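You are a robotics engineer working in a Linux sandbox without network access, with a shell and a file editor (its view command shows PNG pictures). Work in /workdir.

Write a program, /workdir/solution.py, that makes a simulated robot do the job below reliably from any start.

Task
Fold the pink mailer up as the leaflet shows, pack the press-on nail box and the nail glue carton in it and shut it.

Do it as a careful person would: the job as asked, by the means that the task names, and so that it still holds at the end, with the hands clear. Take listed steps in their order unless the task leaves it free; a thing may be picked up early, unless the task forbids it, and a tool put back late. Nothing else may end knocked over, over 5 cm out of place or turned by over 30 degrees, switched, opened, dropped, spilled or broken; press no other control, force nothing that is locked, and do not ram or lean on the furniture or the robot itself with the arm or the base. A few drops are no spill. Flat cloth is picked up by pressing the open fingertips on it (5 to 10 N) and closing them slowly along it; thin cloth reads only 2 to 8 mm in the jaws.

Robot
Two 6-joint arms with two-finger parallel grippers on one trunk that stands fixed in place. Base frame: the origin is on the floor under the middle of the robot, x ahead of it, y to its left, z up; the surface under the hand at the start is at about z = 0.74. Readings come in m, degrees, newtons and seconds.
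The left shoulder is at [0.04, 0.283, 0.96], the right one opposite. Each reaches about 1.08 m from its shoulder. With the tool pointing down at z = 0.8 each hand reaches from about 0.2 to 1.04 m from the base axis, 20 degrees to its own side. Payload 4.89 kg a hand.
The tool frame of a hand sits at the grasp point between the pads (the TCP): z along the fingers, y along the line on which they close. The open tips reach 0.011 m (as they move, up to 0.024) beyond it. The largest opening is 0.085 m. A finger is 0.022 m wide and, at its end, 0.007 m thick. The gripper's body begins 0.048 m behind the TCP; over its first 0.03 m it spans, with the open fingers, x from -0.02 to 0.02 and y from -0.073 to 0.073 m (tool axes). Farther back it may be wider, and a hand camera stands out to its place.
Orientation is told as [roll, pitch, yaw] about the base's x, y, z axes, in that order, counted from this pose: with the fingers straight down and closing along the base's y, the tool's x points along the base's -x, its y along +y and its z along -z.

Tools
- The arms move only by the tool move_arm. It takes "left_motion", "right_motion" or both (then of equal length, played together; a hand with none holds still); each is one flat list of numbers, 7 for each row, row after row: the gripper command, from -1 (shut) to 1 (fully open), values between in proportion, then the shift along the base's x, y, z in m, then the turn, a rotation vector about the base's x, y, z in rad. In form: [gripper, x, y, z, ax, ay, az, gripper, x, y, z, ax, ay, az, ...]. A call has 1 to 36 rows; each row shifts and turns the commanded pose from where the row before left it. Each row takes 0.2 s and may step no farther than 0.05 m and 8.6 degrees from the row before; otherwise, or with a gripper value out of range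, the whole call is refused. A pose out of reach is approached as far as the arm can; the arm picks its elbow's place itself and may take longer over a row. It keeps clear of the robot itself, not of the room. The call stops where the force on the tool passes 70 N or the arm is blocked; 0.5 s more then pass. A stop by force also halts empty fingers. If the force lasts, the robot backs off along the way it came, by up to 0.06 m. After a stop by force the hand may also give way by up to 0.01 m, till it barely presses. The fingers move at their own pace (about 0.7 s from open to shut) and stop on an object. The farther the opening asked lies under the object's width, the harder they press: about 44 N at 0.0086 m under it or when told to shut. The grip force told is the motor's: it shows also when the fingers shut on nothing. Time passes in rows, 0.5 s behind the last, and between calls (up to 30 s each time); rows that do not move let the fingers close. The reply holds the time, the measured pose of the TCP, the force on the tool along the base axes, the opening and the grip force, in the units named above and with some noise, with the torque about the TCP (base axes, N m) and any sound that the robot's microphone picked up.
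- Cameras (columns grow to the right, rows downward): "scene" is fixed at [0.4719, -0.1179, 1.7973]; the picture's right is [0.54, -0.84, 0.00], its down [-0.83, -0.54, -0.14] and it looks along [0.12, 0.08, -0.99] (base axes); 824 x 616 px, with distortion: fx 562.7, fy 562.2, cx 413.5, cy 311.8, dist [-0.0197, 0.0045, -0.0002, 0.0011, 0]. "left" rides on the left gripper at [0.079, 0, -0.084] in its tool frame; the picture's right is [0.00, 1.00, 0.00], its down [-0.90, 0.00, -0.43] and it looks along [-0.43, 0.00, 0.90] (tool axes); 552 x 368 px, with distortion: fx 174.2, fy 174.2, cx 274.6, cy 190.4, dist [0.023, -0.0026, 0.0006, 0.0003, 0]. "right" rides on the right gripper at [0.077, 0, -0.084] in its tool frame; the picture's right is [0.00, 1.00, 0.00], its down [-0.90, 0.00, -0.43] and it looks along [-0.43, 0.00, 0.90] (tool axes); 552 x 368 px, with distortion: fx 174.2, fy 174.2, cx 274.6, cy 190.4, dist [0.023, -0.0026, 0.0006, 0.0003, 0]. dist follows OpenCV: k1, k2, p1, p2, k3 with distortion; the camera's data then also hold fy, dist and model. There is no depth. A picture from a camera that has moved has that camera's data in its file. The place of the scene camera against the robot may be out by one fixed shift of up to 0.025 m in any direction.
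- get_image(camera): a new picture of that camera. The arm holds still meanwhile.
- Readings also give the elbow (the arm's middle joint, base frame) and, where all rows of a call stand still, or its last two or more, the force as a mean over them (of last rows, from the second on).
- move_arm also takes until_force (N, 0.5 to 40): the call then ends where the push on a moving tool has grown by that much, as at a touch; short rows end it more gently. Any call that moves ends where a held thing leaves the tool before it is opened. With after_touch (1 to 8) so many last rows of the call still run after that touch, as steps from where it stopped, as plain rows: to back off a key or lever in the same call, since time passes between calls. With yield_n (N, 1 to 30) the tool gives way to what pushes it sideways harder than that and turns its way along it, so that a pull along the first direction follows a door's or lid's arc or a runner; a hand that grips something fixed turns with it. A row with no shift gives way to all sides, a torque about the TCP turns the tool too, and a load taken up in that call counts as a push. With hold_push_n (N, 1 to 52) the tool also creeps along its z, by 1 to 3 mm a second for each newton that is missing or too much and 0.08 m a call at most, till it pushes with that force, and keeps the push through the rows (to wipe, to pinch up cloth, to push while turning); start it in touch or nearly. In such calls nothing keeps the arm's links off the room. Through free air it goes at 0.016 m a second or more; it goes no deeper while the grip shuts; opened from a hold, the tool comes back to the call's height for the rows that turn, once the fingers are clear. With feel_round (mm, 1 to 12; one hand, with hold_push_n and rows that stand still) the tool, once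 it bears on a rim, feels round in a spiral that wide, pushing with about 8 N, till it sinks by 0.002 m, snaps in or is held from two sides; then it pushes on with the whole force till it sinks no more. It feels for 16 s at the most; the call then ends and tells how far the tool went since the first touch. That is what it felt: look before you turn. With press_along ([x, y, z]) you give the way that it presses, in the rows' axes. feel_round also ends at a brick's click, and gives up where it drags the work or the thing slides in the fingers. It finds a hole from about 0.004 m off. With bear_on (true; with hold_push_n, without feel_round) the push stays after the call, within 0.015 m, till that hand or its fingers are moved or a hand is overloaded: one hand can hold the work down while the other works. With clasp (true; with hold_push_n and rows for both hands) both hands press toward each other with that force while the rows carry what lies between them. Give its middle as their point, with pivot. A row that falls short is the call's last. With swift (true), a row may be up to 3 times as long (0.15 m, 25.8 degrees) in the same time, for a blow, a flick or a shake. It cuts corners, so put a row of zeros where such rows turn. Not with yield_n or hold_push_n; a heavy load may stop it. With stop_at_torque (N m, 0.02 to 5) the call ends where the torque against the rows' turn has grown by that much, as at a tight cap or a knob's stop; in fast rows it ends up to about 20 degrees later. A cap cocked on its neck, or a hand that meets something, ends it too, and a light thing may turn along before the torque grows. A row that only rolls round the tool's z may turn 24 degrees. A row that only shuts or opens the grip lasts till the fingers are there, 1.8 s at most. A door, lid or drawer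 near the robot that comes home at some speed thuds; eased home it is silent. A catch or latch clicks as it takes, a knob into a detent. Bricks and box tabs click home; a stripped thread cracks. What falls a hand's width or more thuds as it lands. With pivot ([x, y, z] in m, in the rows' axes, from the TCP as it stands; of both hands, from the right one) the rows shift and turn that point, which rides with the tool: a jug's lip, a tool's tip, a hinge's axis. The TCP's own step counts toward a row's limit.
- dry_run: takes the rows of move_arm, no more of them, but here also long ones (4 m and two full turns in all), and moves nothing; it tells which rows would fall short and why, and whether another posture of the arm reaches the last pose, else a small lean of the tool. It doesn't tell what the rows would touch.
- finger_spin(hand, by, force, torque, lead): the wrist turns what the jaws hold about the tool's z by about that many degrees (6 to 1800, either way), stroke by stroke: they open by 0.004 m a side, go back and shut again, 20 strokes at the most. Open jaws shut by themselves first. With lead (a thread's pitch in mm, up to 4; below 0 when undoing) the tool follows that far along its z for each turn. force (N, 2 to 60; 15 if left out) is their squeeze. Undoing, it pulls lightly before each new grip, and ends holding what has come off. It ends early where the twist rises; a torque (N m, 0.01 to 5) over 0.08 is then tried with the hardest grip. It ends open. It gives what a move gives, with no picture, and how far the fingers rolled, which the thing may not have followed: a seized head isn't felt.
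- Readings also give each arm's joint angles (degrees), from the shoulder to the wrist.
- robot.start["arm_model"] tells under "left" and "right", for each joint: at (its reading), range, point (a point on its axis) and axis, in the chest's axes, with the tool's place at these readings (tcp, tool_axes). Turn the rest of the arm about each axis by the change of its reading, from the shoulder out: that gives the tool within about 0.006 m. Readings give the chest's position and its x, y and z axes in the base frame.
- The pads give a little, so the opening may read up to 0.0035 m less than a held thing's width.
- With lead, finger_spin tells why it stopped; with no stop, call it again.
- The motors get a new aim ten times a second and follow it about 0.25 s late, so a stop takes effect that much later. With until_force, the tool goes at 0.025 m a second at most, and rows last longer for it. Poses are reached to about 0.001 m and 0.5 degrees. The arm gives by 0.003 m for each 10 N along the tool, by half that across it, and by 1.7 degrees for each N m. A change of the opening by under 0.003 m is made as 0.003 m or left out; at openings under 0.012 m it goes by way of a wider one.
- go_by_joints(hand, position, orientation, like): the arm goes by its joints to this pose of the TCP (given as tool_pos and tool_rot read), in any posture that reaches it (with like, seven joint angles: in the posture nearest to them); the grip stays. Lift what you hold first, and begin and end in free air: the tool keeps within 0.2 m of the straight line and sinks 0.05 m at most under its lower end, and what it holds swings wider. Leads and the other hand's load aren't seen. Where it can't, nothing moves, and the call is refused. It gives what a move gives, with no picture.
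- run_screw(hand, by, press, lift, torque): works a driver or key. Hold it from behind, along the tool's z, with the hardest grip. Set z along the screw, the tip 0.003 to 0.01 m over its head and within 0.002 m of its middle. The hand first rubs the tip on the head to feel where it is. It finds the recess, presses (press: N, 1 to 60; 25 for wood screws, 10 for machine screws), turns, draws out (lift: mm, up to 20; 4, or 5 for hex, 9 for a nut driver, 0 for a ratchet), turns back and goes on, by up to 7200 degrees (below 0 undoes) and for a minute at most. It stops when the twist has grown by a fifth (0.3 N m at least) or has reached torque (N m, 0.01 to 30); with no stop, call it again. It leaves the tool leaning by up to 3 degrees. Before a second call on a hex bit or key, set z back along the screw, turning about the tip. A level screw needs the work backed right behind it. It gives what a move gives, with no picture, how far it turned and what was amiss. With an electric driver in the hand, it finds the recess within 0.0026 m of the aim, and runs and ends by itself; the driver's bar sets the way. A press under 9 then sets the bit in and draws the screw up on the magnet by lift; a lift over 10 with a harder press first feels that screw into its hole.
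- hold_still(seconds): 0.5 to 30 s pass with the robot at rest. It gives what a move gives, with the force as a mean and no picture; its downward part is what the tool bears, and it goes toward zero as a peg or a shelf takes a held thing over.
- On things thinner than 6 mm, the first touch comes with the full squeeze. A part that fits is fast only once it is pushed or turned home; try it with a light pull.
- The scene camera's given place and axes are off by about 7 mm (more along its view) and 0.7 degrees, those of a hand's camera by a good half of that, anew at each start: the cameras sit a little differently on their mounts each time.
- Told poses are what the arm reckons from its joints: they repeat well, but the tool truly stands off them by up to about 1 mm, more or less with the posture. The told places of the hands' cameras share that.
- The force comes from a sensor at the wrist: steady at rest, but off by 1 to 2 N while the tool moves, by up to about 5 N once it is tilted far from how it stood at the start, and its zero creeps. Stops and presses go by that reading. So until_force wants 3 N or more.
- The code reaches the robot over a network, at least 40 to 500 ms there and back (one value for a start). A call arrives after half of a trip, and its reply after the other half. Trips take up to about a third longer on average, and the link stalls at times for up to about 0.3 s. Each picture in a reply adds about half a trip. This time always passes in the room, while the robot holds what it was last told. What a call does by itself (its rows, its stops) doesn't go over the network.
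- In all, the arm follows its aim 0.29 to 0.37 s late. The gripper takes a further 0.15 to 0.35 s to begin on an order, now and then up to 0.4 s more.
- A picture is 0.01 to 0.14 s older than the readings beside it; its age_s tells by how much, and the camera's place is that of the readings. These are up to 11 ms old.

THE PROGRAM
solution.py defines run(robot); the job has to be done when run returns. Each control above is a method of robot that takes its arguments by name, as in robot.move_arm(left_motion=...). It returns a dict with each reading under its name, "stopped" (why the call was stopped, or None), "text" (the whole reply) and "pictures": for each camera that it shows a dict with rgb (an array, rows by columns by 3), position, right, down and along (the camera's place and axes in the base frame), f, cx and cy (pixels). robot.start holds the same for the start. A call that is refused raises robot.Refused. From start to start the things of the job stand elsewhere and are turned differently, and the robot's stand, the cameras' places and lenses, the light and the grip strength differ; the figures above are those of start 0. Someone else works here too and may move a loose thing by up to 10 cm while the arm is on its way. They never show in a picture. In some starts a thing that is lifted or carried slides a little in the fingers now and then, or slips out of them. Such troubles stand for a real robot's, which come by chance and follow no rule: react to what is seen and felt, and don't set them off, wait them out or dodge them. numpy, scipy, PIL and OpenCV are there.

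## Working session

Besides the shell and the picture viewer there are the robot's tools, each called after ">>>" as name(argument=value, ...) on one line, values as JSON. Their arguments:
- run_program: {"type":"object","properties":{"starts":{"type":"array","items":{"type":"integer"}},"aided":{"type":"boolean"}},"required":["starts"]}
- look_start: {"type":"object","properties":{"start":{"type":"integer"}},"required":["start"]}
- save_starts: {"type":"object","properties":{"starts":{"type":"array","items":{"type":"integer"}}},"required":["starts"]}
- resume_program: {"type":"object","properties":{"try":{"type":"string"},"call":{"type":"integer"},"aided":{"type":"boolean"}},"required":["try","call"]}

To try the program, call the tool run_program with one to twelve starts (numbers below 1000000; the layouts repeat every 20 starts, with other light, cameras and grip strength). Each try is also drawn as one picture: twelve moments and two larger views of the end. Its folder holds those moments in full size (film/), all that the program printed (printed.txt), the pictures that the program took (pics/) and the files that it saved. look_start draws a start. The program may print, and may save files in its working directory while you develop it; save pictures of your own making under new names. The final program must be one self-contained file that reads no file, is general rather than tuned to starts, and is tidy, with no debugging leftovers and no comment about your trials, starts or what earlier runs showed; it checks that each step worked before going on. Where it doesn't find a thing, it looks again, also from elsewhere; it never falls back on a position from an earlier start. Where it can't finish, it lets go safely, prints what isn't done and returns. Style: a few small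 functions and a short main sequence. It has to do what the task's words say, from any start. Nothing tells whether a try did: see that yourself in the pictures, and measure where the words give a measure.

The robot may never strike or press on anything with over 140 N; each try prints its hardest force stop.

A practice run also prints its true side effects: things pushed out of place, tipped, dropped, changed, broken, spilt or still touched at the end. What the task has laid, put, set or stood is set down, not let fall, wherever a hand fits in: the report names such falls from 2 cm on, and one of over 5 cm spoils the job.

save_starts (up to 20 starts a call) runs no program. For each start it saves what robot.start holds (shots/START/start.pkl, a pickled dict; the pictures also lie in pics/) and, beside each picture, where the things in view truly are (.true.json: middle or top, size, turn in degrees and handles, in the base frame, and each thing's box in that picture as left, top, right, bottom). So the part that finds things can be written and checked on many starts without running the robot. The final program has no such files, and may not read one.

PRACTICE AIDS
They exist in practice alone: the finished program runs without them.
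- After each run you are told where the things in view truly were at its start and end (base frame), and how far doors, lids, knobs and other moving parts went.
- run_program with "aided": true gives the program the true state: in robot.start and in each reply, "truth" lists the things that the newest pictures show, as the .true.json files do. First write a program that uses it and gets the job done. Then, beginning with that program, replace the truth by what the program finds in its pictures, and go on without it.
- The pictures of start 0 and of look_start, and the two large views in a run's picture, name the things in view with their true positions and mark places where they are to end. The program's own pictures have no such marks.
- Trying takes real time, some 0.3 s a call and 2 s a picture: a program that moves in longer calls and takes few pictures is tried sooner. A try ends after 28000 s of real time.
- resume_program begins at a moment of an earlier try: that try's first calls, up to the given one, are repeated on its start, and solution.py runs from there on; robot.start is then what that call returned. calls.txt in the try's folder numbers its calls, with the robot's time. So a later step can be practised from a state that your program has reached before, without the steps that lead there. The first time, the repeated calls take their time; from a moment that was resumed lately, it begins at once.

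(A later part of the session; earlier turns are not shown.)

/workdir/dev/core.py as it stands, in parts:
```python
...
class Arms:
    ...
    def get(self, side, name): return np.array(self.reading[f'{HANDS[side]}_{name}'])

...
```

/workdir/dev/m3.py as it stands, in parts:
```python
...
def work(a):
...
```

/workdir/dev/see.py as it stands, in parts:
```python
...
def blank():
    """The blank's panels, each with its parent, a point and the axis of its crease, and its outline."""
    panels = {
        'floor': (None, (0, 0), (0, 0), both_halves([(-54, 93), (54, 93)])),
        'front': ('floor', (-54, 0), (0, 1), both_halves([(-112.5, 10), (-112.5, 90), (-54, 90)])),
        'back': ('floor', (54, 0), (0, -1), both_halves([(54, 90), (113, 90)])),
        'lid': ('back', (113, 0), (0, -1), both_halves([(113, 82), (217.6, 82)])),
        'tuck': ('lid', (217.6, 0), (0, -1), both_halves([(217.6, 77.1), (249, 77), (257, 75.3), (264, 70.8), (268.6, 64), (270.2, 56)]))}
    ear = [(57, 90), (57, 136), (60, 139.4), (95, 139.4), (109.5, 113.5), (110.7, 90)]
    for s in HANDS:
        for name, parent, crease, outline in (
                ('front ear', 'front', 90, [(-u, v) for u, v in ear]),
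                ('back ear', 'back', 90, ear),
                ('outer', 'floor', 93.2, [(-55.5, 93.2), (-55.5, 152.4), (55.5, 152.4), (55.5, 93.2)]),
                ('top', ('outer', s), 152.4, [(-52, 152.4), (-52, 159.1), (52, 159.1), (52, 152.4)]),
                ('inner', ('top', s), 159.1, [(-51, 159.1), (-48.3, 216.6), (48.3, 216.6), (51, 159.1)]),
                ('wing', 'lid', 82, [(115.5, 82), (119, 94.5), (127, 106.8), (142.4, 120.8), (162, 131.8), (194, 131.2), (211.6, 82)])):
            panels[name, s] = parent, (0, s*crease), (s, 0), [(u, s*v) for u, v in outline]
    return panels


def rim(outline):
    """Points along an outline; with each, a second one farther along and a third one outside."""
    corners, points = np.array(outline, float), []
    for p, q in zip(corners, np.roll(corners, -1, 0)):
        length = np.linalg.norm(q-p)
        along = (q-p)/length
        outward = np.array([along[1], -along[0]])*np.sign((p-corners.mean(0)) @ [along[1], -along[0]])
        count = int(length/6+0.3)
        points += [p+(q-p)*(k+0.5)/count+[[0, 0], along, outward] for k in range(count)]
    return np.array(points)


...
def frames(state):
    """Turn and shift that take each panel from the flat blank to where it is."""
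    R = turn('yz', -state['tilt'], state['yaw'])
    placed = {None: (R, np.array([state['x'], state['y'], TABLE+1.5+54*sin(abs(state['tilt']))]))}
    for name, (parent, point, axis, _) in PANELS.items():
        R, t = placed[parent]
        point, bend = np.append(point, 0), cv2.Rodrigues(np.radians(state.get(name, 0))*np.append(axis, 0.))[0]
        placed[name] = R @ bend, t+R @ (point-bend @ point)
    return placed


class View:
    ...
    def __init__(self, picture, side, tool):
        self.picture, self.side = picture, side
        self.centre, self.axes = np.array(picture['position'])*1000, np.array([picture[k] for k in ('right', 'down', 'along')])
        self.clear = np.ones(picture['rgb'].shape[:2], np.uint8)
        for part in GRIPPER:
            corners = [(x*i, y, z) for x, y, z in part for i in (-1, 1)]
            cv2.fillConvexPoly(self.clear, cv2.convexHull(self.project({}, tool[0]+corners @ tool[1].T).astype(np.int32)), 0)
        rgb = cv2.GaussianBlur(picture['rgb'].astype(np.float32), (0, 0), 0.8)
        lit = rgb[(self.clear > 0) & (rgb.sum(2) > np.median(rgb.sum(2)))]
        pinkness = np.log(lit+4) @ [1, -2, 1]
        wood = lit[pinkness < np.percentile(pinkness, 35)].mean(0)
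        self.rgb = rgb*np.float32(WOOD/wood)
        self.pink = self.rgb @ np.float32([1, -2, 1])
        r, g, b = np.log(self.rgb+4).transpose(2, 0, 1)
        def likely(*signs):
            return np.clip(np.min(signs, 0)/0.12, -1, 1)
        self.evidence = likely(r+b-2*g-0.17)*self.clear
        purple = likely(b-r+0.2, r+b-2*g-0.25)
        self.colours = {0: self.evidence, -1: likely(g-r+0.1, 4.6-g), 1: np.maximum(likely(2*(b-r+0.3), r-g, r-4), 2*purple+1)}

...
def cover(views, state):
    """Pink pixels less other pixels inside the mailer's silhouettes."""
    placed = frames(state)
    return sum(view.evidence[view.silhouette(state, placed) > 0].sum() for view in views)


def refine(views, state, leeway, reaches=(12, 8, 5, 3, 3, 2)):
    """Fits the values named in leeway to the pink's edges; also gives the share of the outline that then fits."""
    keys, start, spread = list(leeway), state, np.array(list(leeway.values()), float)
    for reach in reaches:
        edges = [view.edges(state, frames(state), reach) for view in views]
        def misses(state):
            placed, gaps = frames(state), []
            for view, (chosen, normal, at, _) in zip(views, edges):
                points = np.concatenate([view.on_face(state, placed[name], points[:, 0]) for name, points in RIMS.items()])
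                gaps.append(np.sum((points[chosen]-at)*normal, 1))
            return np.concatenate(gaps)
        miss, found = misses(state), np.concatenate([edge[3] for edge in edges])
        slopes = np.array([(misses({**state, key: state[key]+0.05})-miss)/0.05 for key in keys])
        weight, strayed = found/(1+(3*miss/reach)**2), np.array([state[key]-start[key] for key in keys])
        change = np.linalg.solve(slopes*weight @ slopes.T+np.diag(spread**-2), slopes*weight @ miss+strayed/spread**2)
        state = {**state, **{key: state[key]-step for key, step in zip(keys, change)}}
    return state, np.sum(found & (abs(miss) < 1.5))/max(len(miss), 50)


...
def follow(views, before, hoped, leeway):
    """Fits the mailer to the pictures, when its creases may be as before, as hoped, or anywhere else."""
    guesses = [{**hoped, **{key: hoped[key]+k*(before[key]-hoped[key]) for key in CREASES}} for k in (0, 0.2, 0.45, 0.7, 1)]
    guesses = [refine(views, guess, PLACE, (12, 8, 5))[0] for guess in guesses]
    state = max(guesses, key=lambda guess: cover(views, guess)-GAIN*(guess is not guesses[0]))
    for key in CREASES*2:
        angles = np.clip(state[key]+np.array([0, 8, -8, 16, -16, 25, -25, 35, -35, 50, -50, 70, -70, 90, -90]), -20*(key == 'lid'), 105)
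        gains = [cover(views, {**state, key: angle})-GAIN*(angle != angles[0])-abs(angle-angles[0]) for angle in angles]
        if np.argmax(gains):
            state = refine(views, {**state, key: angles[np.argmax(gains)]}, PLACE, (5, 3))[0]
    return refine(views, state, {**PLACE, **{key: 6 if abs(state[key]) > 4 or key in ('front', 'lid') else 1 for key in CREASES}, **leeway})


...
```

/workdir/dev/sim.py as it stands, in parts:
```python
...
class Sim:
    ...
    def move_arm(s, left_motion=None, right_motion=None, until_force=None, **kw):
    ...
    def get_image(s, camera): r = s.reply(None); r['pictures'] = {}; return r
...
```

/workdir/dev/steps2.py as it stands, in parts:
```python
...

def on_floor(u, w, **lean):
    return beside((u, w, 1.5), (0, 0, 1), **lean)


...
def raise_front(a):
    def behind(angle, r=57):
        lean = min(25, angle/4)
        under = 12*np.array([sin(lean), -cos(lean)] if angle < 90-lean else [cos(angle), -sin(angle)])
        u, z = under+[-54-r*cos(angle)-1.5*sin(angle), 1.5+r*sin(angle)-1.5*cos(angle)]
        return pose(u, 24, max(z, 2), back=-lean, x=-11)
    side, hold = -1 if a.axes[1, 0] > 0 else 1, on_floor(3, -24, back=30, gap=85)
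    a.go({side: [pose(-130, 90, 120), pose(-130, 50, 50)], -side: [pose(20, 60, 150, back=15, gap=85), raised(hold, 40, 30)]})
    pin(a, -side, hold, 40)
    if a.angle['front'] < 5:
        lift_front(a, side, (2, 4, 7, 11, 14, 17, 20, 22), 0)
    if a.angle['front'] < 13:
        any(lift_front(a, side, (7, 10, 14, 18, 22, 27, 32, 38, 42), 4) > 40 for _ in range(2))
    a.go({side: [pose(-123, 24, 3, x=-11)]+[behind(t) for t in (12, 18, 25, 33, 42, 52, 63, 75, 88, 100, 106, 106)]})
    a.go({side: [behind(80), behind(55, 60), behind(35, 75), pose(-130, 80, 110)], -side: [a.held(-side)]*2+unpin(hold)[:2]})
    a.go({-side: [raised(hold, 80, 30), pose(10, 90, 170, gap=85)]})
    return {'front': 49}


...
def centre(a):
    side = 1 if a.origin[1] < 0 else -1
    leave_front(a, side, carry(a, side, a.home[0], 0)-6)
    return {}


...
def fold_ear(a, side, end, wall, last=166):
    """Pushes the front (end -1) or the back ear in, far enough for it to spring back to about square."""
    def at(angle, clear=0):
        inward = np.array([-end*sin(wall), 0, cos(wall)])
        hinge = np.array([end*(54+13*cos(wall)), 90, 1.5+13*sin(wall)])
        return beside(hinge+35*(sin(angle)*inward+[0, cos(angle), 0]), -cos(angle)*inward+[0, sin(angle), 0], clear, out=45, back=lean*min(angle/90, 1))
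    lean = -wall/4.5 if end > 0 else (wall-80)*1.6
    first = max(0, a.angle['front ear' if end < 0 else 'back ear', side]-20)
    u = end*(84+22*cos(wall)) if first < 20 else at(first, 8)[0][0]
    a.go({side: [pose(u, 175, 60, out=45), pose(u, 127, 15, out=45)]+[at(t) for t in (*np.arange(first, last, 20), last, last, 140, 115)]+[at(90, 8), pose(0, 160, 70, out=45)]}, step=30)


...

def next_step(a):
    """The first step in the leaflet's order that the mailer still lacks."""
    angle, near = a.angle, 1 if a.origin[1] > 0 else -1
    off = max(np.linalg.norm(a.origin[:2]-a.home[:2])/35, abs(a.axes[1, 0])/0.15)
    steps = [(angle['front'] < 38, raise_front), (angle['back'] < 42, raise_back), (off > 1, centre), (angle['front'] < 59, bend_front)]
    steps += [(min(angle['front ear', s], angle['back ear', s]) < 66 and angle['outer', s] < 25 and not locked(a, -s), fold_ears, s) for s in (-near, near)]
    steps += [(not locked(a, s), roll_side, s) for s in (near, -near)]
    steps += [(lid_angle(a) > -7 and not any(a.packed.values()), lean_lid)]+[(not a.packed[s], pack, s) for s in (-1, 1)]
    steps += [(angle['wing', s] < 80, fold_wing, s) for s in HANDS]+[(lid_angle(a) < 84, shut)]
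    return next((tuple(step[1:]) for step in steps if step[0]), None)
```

```bash
mkdir -p /workdir/dev/f && cd /workdir/dev/f && cat > 0_head.py <<'E'
"""Folds the pink mailer, packs the nail box and the glue carton in it and shuts it.

Lengths are in mm and angles in degrees. Places on the mailer count from the middle of its floor: u toward the lid,
v to its left, z up. The hands are named by their side, 1 (left) or -1; in a hand's poses w = side * v, so that one
path serves either hand. After each step both hand cameras look, a jointed model of the blank is fitted to their
pictures, and the next step is the first one that the mailer still lacks.
"""
import itertools
import re
from collections import Counter, namedtuple

import cv2
import numpy as np
from scipy.spatial.transform import Rotation

HANDS = {1: 'left', -1: 'right'}
TABLE = 740
DOWN = np.diag([-1., 1., -1.])
Good = namedtuple('Good', 'name length width to spin out drop')
GOODS = {-1: Good('nail glue carton', 85, 40, (2, 50), 0, -12, 4), 1: Good('press-on nail box', 100, 54, (-2, 23), -90, 0, 12)}


class Setback(Exception):
    """A step cannot go on."""


def sin(angle):
    return np.sin(np.radians(angle))


def cos(angle):
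    return np.cos(np.radians(angle))


def turn(axes, *angles):
    return Rotation.from_euler(axes, angles if len(axes) > 1 else angles[0], degrees=True).as_matrix()
E
cat > 1_see.py <<'E'


# ---------------------------------------------------------------- the mailer's model

def both_halves(half):
    return half+[(u, -v) for u, v in half[::-1]]


def blank():
    """The blank's panels, each with its parent, a point and the axis of its crease, and its outline."""
    tuck = [(217.6, 77.1), (249, 77), (257, 75.3), (264, 70.8), (268.6, 64), (270.2, 56)]
    ear = [(57, 90), (57, 136), (60, 139.4), (95, 139.4), (109.5, 113.5), (110.7, 90)]
    wing = [(115.5, 82), (119, 94.5), (127, 106.8), (142.4, 120.8), (162, 131.8), (194, 131.2), (211.6, 82)]
    panels = {'floor': (None, (0, 0), (0, 0), both_halves([(-54, 93), (54, 93)])),
              'front': ('floor', (-54, 0), (0, 1), both_halves([(-112.5, 10), (-112.5, 90), (-54, 90)])),
              'back': ('floor', (54, 0), (0, -1), both_halves([(54, 90), (113, 90)])),
              'lid': ('back', (113, 0), (0, -1), both_halves([(113, 82), (217.6, 82)])),
              'tuck': ('lid', (217.6, 0), (0, -1), both_halves(tuck))}
    for s in HANDS:
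        for name, parent, crease, outline in (
                ('front ear', 'front', 90, [(-u, v) for u, v in ear]),
                ('back ear', 'back', 90, ear),
                ('outer', 'floor', 93.2, [(-55.5, 93.2), (-55.5, 152.4), (55.5, 152.4), (55.5, 93.2)]),
                ('top', ('outer', s), 152.4, [(-52, 152.4), (-52, 159.1), (52, 159.1), (52, 152.4)]),
                ('inner', ('top', s), 159.1, [(-51, 159.1), (-48.3, 216.6), (48.3, 216.6), (51, 159.1)]),
                ('wing', 'lid', 82, wing)):
            panels[name, s] = parent, (0, s*crease), (s, 0), [(u, s*v) for u, v in outline]
    return panels


def rim(corners):
    """Points along an outline; with each, a second one farther along and a third one outside."""
    points = []
    for p, q in zip(corners, np.roll(corners, -1, 0)):
        length = np.linalg.norm(q-p)
        along = (q-p)/length
        outward = np.array([along[1], -along[0]])
        outward *= np.sign((p-corners.mean(0)) @ outward)
        count = int(length/6+0.3)
        points += [p+(q-p)*(k+0.5)/count+[[0, 0], along, outward] for k in range(count)]
    return np.array(points)


PANELS = blank()
CREASES = list(PANELS)[1:]
OUTLINES = {name: np.array(panel[3], float) for name, panel in PANELS.items()}
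RIMS = {name: rim(outline) for name, outline in OUTLINES.items()}
# How far a fit may expect the mailer's place, and each camera's shift and turn on its mount, to be off.
PLACE = {'x': 30, 'y': 30, 'yaw': 10}
MOUNTS = {('mount', s, i): leeway for s in HANDS for i, leeway in enumerate((3, 3, 8, 0.3, 0.3, 0.3))}


def frames(state):
    """Turn and shift that take each panel from the flat blank to where it is."""
    origin = np.array([state['x'], state['y'], TABLE+1.5+54*sin(abs(state['tilt']))])
    placed = {None: (turn('yz', -state['tilt'], state['yaw']), origin)}
    for name, (parent, point, axis, _) in PANELS.items():
        R, t = placed[parent]
        point, bend = np.append(point, 0), cv2.Rodrigues(np.radians(state.get(name, 0))*np.append(axis, 0.))[0]
        placed[name] = R @ bend, t+R @ (point-bend @ point)
    return placed


# ---------------------------------------------------------------- seeing

WOOD = np.array([185, 148, 100])
GRIPPER = [[(34, 40*s, z) for s in HANDS for z in (-60, -80)]]
GRIPPER += [[(13, 40*s, 14), (13, 53*s, 14), (15, 38*s, -25), (15, 58*s, -25)] for s in HANDS]
GRIPPER += [[(18, 38*s, -25), (18, 68*s, -30), (22, 8*s, -70), (18, 76*s, -70)] for s in HANDS]


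def likely(*signs):
    """1 where all these are well above zero, -1 where one is well below."""
    return np.clip(np.min(signs, 0)/0.12, -1, 1)


def across(image, at, normal, offsets):
    return cv2.remap(image, np.float32(at[:, None]+normal[:, None]*offsets[:, None]), None, cv2.INTER_LINEAR)


def disc(radius):
    return cv2.getStructuringElement(cv2.MORPH_ELLIPSE, (2*int(radius)+1,)*2)


class View:
    """A hand camera's picture, with its own gripper masked and its colours balanced on the table's wood."""

    def __init__(self, picture, side, tool):
        self.picture, self.side = picture, side
        self.centre, self.axes = np.array(picture['position'])*1000, np.array([picture[k] for k in ('right', 'down', 'along')])
        parts = [tool[0]+[(x*i, y, z) for x, y, z in part for i in (-1, 1)] @ tool[1].T for part in GRIPPER]
        self.clear = 1-self.fill(cv2.convexHull(np.float32(self.project({}, part))) for part in parts)
        rgb = cv2.GaussianBlur(np.float32(picture['rgb']), (0, 0), 0.8)
        lit = rgb[(self.clear > 0) & (rgb.sum(2) > np.median(rgb.sum(2)))]
        pinkness = np.log(lit+4) @ [1, -2, 1]
        rgb *= WOOD/lit[pinkness <= np.percentile(pinkness, 35)].mean(0)
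        r, g, b = self.logs = np.log(rgb+4).transpose(2, 0, 1)
        self.pinkness, self.pink = rgb @ np.float32([1, -2, 1]), likely(r+b-2*g-0.17)*self.clear

    def like_good(self, side, reddened):
        """Likeness to the green carton or the white and purple box, whose light the pink walls may have reddened."""
        r, g, b = self.logs-np.float32([reddened, 0, reddened/2])[:, None, None]
        if side < 0:
            return likely(g-r+0.1, 4.6-g)
        return np.maximum(likely(2*(b-r+0.3), r-g+reddened, r-4), 2*likely(b-r+0.2, r+b-2*g-0.25)+1)

    def project(self, state, points):
        mount = np.array([state.get(('mount', self.side, i), 0.) for i in range(6)])
        q = (points-self.centre) @ self.axes.T @ cv2.Rodrigues(np.radians(mount[3:]))[0]+mount[:3]
        x, y = np.moveaxis(np.clip(q[..., :2]/np.maximum(q[..., 2:], 1), -4, 4), -1, 0)
        (k1, k2, p1, p2, _), r = self.picture['dist'], np.minimum(x*x+y*y, 5)
        k = 1+r*(k1+r*k2)
        x, y = x*k+2*p1*x*y+p2*(r+2*x*x), y*k+p1*(r+2*y*y)+2*p2*x*y
        return np.stack([self.picture['f']*x+self.picture['cx'], self.picture['fy']*y+self.picture['cy']], -1)

    def on_faces(self, state, placed, points):
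        """Pixels of each panel's points, taken on the face that it turns toward the camera."""
        def face(name, R, t):
            return points[name] @ R[:, :2].T+t+R[:, 2]*np.clip(R[:, 2] @ (self.centre-t), -1.5, 1.5)
        return self.project(state, np.concatenate([face(name, *placed[name]) for name in PANELS]))

    def fill(self, polygons):
        mask = np.zeros(self.picture['rgb'].shape[:2], np.uint8)
        for polygon in polygons:
            cv2.fillConvexPoly(mask, np.int32(polygon*8), 1, shift=3)
        return mask

    def silhouette(self, state, placed):
        ends = np.cumsum([len(outline) for outline in OUTLINES.values()])
        return self.fill(np.split(self.on_faces(state, placed, OUTLINES), ends[:-1]))

    def edges(self, state, reach):
        """Which rim points lie on the silhouette, their normals, where the pink ends across each, and whether it does."""
        placed = frames(state)
        at, along, outside = self.on_faces(state, placed, RIMS).transpose(1, 0, 2)
        normal = (along-at)[:, ::-1]*[1, -1]
        normal *= np.sign(np.sum(normal*(outside-at), 1, keepdims=True))/(np.linalg.norm(normal, axis=1, keepdims=True)+1e-9)
        free = np.float32(self.clear > self.silhouette(state, placed))
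        chosen = across(free, at, normal, np.array([2, 3.5])).min(1) > 0.5
        offsets = np.arange(-reach-2, reach+2.1, 0.5)
        profile = across(self.pink, at, normal, offsets)
        drop = np.minimum(profile[:, :-8], -profile[:, 8:])+(profile[:, 3:-5]-profile[:, 5:-3])/2
        best = np.argmax(drop-abs(offsets[4:-4])*0.7/reach, 1)
        at, found = at+normal*offsets[best+4, None], drop[np.arange(len(at)), best] > 0.7
        for _ in range(2):
            profile = across(self.pinkness, at, normal, np.arange(-2.5, 2.6, 0.5))
            share = (profile[:, 1:-1]-profile[:, -1:])/np.maximum(profile[:, :1]-profile[:, -1:], 3)
            at = at+normal*(np.clip(share, 0, 1).sum(1, keepdims=True)-4.5)/2
        return chosen, normal[chosen], at[chosen], found[chosen]


def cover(views, state):
    """Pink pixels less other pixels inside the mailer's silhouettes."""
    placed = frames(state)
    return sum(view.pink[view.silhouette(state, placed) > 0].sum() for view in views)


def refine(views, state, leeway, reaches=(12, 8, 5, 3, 3, 2)):
    """Fits the values named in leeway to the pink's edges; also gives the share of the outline that then fits."""
    def misses(state):
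        placed = frames(state)
        return np.concatenate([np.sum((view.on_faces(state, placed, RIMS)[chosen, 0]-at)*normal, 1)
                               for view, (chosen, normal, at, _) in zip(views, edges)])
    start, stiffness = state, np.array(list(leeway.values()), float)**-2
    for reach in reaches:
        edges = [view.edges(state, reach) for view in views]
        miss, found = misses(state), np.concatenate([edge[3] for edge in edges])
        slopes = np.array([(misses({**state, key: state[key]+0.05})-miss)/0.05 for key in leeway])
        weighted, strayed = slopes*found/(1+(3*miss/reach)**2), np.array([state[key]-start[key] for key in leeway])
        change = np.linalg.solve(weighted @ slopes.T+np.diag(stiffness), weighted @ miss+stiffness*strayed)
        state = {**state, **{key: state[key]-step for key, step in zip(leeway, change)}}
    return state, np.sum(found & (abs(miss) < 1.5))/max(len(miss), 50)


def follow(views, state, hoped):
    """Fits the mailer to the pictures, when its creases may be as before, as hoped, or anywhere else."""
    doubt = 40  # pixels that a less likely shape has to explain in addition
    guesses = [{**state, **{key: to+k*(state[key]-to) for key, to in hoped.items()}} for k in (0, 0.2, 0.45, 0.7, 1, -0.6)]
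    guesses = [refine(views, guess, PLACE, (12, 8, 5))[0] for guess in guesses[:6 if hoped else 1]]
    state = max(guesses, key=lambda guess: cover(views, guess)-doubt*(guess is not guesses[0]))
    leeway = {**PLACE, **dict.fromkeys(CREASES, 1.5), **dict.fromkeys(hoped, 6)}
    for key in [key for key in CREASES if key in hoped or len(views) > 1]*2:
        changes = np.array([0, 8, -8, 16, -16, 25, -25, 35, -35, 50, -50, 70, -70, 90, -90])
        angles = np.clip(state[key]+changes, -25 if key == 'lid' else 0, 105)
        best = np.argmax([cover(views, {**state, key: angle}) for angle in angles]-doubt*(changes != 0)-abs(changes))
        if best:
            state, leeway[key] = refine(views, {**state, key: angles[best]}, PLACE, (5, 3))[0], 6
    return refine(views, state, leeway)


def search(views, state):
    """Finds a mailer that has been moved, on a coarse grid of places and turns and then on a finer one."""
    for shifts, twists in ((range(-125, 126, 25), range(-48, 49, 16)), (range(-16, 17, 8), range(-12, 13, 4))):
        tried = [{**state, 'x': state['x']+x, 'y': state['y']+y, 'yaw': state['yaw']+yaw}
                 for x, y, yaw in itertools.product(shifts, shifts, twists)]
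        state = max(tried, key=lambda guess: cover(views, guess))
    return state


def spot(views, state, likeness, outlines, z, near, span, cell, turns):
    """Matches a flat shape to a plan of the views' likeness at height z; gives the best score, x, y and yaw."""
    reach = max(np.linalg.norm(outline, axis=1).max() for outline in outlines)+12
    half, edge = int(reach/cell), int((span+reach)/cell)
    x, y = np.meshgrid(*(centre+cell*np.arange(-edge, edge+1) for centre in near))
    ground = np.stack([x, y, np.full(x.shape, TABLE+z)], -1)
    plan = np.max([cv2.remap(np.where(view.clear, likeness(view), -1), np.float32(view.project(state, ground)), None,
                             cv2.INTER_LINEAR, borderValue=-1) for view in views], 0)
    plan, found = cv2.morphologyEx(plan, cv2.MORPH_CLOSE, disc(6/cell)), []
    for yaw in turns:
        shape = np.zeros((2*half+1,)*2, np.uint8)
        for outline in outlines:
            cv2.fillConvexPoly(shape, np.int32((outline @ turn('z', -yaw)[:2, :2]/cell+half)*8), 1, shift=3)
        ring = cv2.dilate(shape, disc(9/cell))-shape
        scores = cv2.matchTemplate(plan, np.float32(shape/shape.sum()-0.5*ring/ring.sum()), cv2.TM_CCORR)
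        _, score, _, (i, j) = cv2.minMaxLoc(scores)
        found.append((score, x[j+half, i+half], y[j+half, i+half], yaw))
    return max(found)


def spot_good(views, state, side, near, span, z=17, reddened=0):
    """A good's x, y and yaw if the views show its top within this span, else None."""
    def match(*where):
        return spot(views, state, lambda view: view.like_good(side, reddened), [outline], z, *where)
    outline = np.array(both_halves([(-1, 1), (1, 1)]))*GOODS[side][1:3]/2
    _, x, y, yaw = match(near, span, 3, range(-90, 90, 6))
    score, *place = match((x, y), 25, 1, yaw+np.arange(-12, 13, 1.5))
    return np.array(place) if score > (0.95 if side > 0 else 0.6) else None
E
cat > 2_move.py <<'E'


# ---------------------------------------------------------------- moving

def pose(u, w, z, out=0, back=0, spin=0, gap=0, x=0, y=0, swing=0):
    """A hand's pose as (place, axes, opening), by the middle of its fingertips or a point (x, y) beside it.

    From pointing down the hand spins about itself, leans out to its side and back toward the lid, and swings about z.
    """
    R = turn('z', -swing) @ turn('zxy', spin, -out, back) @ DOWN
    tips = np.sqrt(57.5**2-(gap/2-5.7)**2)-33.2
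    return np.array([u, w, z])-R @ [x, y, tips], R, gap


def beside(point, normal, clear=0, **lean):
    """Pose of the shut fingers when their tip touches the card at this point of its middle plane."""
    half = abs(np.array(normal) @ pose(0, 0, 0, **lean)[1][:, :2]) @ [11, 7]
    return pose(*np.add(point, np.multiply(normal, 1.5+clear+half)), **lean)


def raised(p, height, along=0):
    return p[0]+[0, 0, height]-along*p[1][:, 2], p[1], p[2]


def gripping(p, *gaps):
    return [(*p[:2], gap) for gap in gaps]


def in_steps(ways, step):
    """Fills poses into the hands' ways, so that no step is longer than a row may be."""
    filled = {s: way[:1] for s, way in ways.items()}
    for i in range(1, max(map(len, ways.values()))):
        legs = {s: (way[i][0]-way[i-1][0], Rotation.from_matrix(way[i][1] @ way[i-1][1].T)) for s, way in ways.items()}
        n = int(max(max(np.linalg.norm(shift)/step, twist.magnitude()/0.148) for shift, twist in legs.values())-1e-6)+1
        for s, (shift, twist) in legs.items():
            p, R, _ = ways[s][i-1]
            filled[s] += [(p+shift*k/n, (twist**(k/n)).as_matrix() @ R, ways[s][i][2]) for k in range(1, n+1)]
    return filled


def rows(way):
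    return [float(x) for (p0, R0, _), (p, R, gap) in zip(way, way[1:])
            for x in (gap/42.5-1, *(p-p0)/1000, *Rotation.from_matrix(R @ R0.T).as_rotvec())]


class Job:
    """The robot, and what is known of the mailer and the goods."""

    def __init__(self, robot):
        self.robot, self.reading, self.clicked = robot, robot.start, False
        self.aim = {s: (*self.measured(s), 85.) for s in HANDS}
        self.level = dict.fromkeys(HANDS, 0.)
        self.state = dict.fromkeys([*PLACE, 'tilt', *CREASES, *MOUNTS], 0.)
        self.home, self.goods, self.packed = None, {}, dict.fromkeys(HANDS, False)

    def read(self, side, name):
        return np.array(self.reading[f'{HANDS[side]}_{name}'])

    def measured(self, side):
        return self.read(side, 'tool_pos')*1000, turn('xyz', *self.read(side, 'tool_rot')) @ DOWN

    def opening(self, side):
        return self.read(side, 'opening')*1000

    def frame(self, side):
        """Origin and axes in which this hand's poses are given."""
        axes = turn('z', self.state['yaw']) @ np.diag([1, side, 1])
        return np.array([self.state['x'], self.state['y'], TABLE+self.level[side]]), axes

    def force(self, side):
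        return self.read(side, 'wrist_force') @ self.frame(side)[1]

    def to_base(self, side, p):
        origin, axes = self.frame(side)
        return origin+axes @ p[0], axes @ p[1] @ np.diag([1, side, 1]), p[2]

    def held(self, side):
        """The pose that this hand was last told."""
        (origin, axes), (p, R, gap) = self.frame(side), self.aim[side]
        return (p-origin) @ axes, axes.T @ R @ np.diag([1, side, 1]), gap

    def settle(self, side):
        self.aim[side] = (*self.measured(side), self.aim[side][2])

    def go(self, paths, step=45.):
        """Moves each named hand through its list of poses, in rows no longer than step."""
        count = max(map(len, paths.values()))
        ways = {s: [self.to_base(s, p) for p in path+path[-1:]*(count-len(path))] for s, path in paths.items()}
        for _ in range(12):
            before, done = dict(self.aim), 36
            ways = {s: way[1:] for s, way in in_steps({s: [before[s]]+way for s, way in ways.items()}, step).items()}
            self.reading = self.robot.move_arm(**{f'{HANDS[s]}_motion': rows([before[s]]+way[:done]) for s, way in ways.items()})
            self.aim.update({s: way[:done][-1] for s, way in ways.items()})
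            text, stop = self.reading['text'], self.reading['stopped']
            self.clicked |= 'click' in text
            for s in HANDS:
                if stop or s in ways and re.search(HANDS[s]+'.*short', text):
                    self.settle(s)
            if stop and 'left the tool' not in stop:
                raise Setback(stop)
            if stop:  # card that slides off a pushing finger stops the call too: go on from that row
                done, count = int(re.search(r'row (\d+)', stop)[1])-1, max(map(len, ways.values()))
                ways = {s: ways.get(s, [before[s]]*count) for s in HANDS}
            ways = {s: way[done:] for s, way in ways.items()}
            if not any(ways.values()):
                return
        raise Setback('a move was stopped again and again')

    def picture(self, side):
        reply = self.robot.get_image(camera=HANDS[side])
        self.clicked |= 'click' in reply['text']
        return View(reply['pictures'][HANDS[side]], side, self.measured(side))


# ---------------------------------------------------------------- looking

OBLIQUE = pose(-40, 110, 235, out=20, back=-15, spin=-45, gap=85)
CROSSWISE = pose(20, 130, 200, out=15, spin=-135, gap=85)
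HIGH = pose(0, 190, 310, gap=85)


def views_from(job, p, sides=HANDS):
    """Pictures from this pose over the mailer, taken square to the robot whichever way the mailer lies."""
    yaw, job.state['yaw'] = job.state['yaw'], 0
    try:
        job.go({s: [p] for s in sides})
    finally:
        job.state['yaw'] = yaw
    return [job.picture(s) for s in sides]


def survey(job):
    """Finds the flat blank and the goods, learns from the blank how the cameras sit, and picks a place to work."""
    for x, y in ((500, 0), (400, 0), (600, 0), (500, 130), (500, -130)):
        job.state.update(x=x, y=y)
        views = views_from(job, HIGH)
        score, *place = spot(views, job.state, lambda view: view.pink, OUTLINES.values(), 3, (x, y), 400, 6, range(-180, 180, 4))
        if score < 0.6:
            continue
        job.state.update(zip(PLACE, place))
        views += views_from(job, CROSSWISE)+views_from(job, OBLIQUE)
        state, share = refine(views, job.state, {**PLACE, **MOUNTS}, (16, 12, 8, 5, 3, 3, 2))
        job.goods = {s: spot_good(views[:2], state, s, (x, y), 550) for s in HANDS}
        if share > 0.8 and all(place is not None for place in job.goods.values()):
            job.state, job.first_x = state, state['x']
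            job.home = np.array([np.clip(490, state['x']-65, state['x']+70), (job.goods[1][1]+job.goods[-1][1])/2])
            return
    raise Setback('the flat mailer and both goods were not found')


def look(job, hoped, sides=HANDS):
    """Finds the mailer's place and creases anew; with both hands free, also from elsewhere if need be."""
    views = views_from(job, OBLIQUE, sides)
    state, share = follow(views, job.state, hoped)
    for p in (None, HIGH, CROSSWISE)[:3 if len(sides) > 1 else 1]:
        if share < 0.7:
            views = views_from(job, p)+views_from(job, OBLIQUE) if p else views
            moved = search(views, {**job.state, **hoped})
            state, share = follow(views, {**job.state, **{key: moved[key] for key in PLACE}}, hoped)
    if share < 0.5:
        raise Setback('the mailer is not to be made out')
    job.state = {**state, 'tilt': 0}
E
cd /workdir/dev; python3 - <<'E'
import re
s=open('steps2.py').read()
i=s.index('def on_floor'); s=s[i:]
s=s[:s.index('def next_step')]
s=s.replace('a.angle','a.state')
s=re.sub(r"^ *(a\.note\(.*|print\(.*|log = \[\]|log\.append\(.*)\n",'',s,flags=re.M)
s=s.replace("a.axes[1, 0] > 0","a.state['yaw'] > 0").replace('a.origin[1]',"a.state['y']")
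s=re.sub(r'\ba\b(?=[.,)])','job',s)
open('f/3_steps.py','w').write("\n\n# ---------------------------------------------------------------- the front and the back wall\n\n"+s)
E
grep -n "job" f/3_steps.py | grep '"""'; grep -n "set_frame\|home\|look(" f/3_steps.py
```

```text
95:    job.set_frame(x, job.home[1], yaw)
103:    leave_front(job, side, carry(job, side, job.home[0], 0)-6)
114:    carry(job, -side, job.home[2], 25*side)
121:    look(job, 'hooked', [-side])
251:        look(job, 'flap', [-side])
370:        look(job, 'tuck', [side])
```

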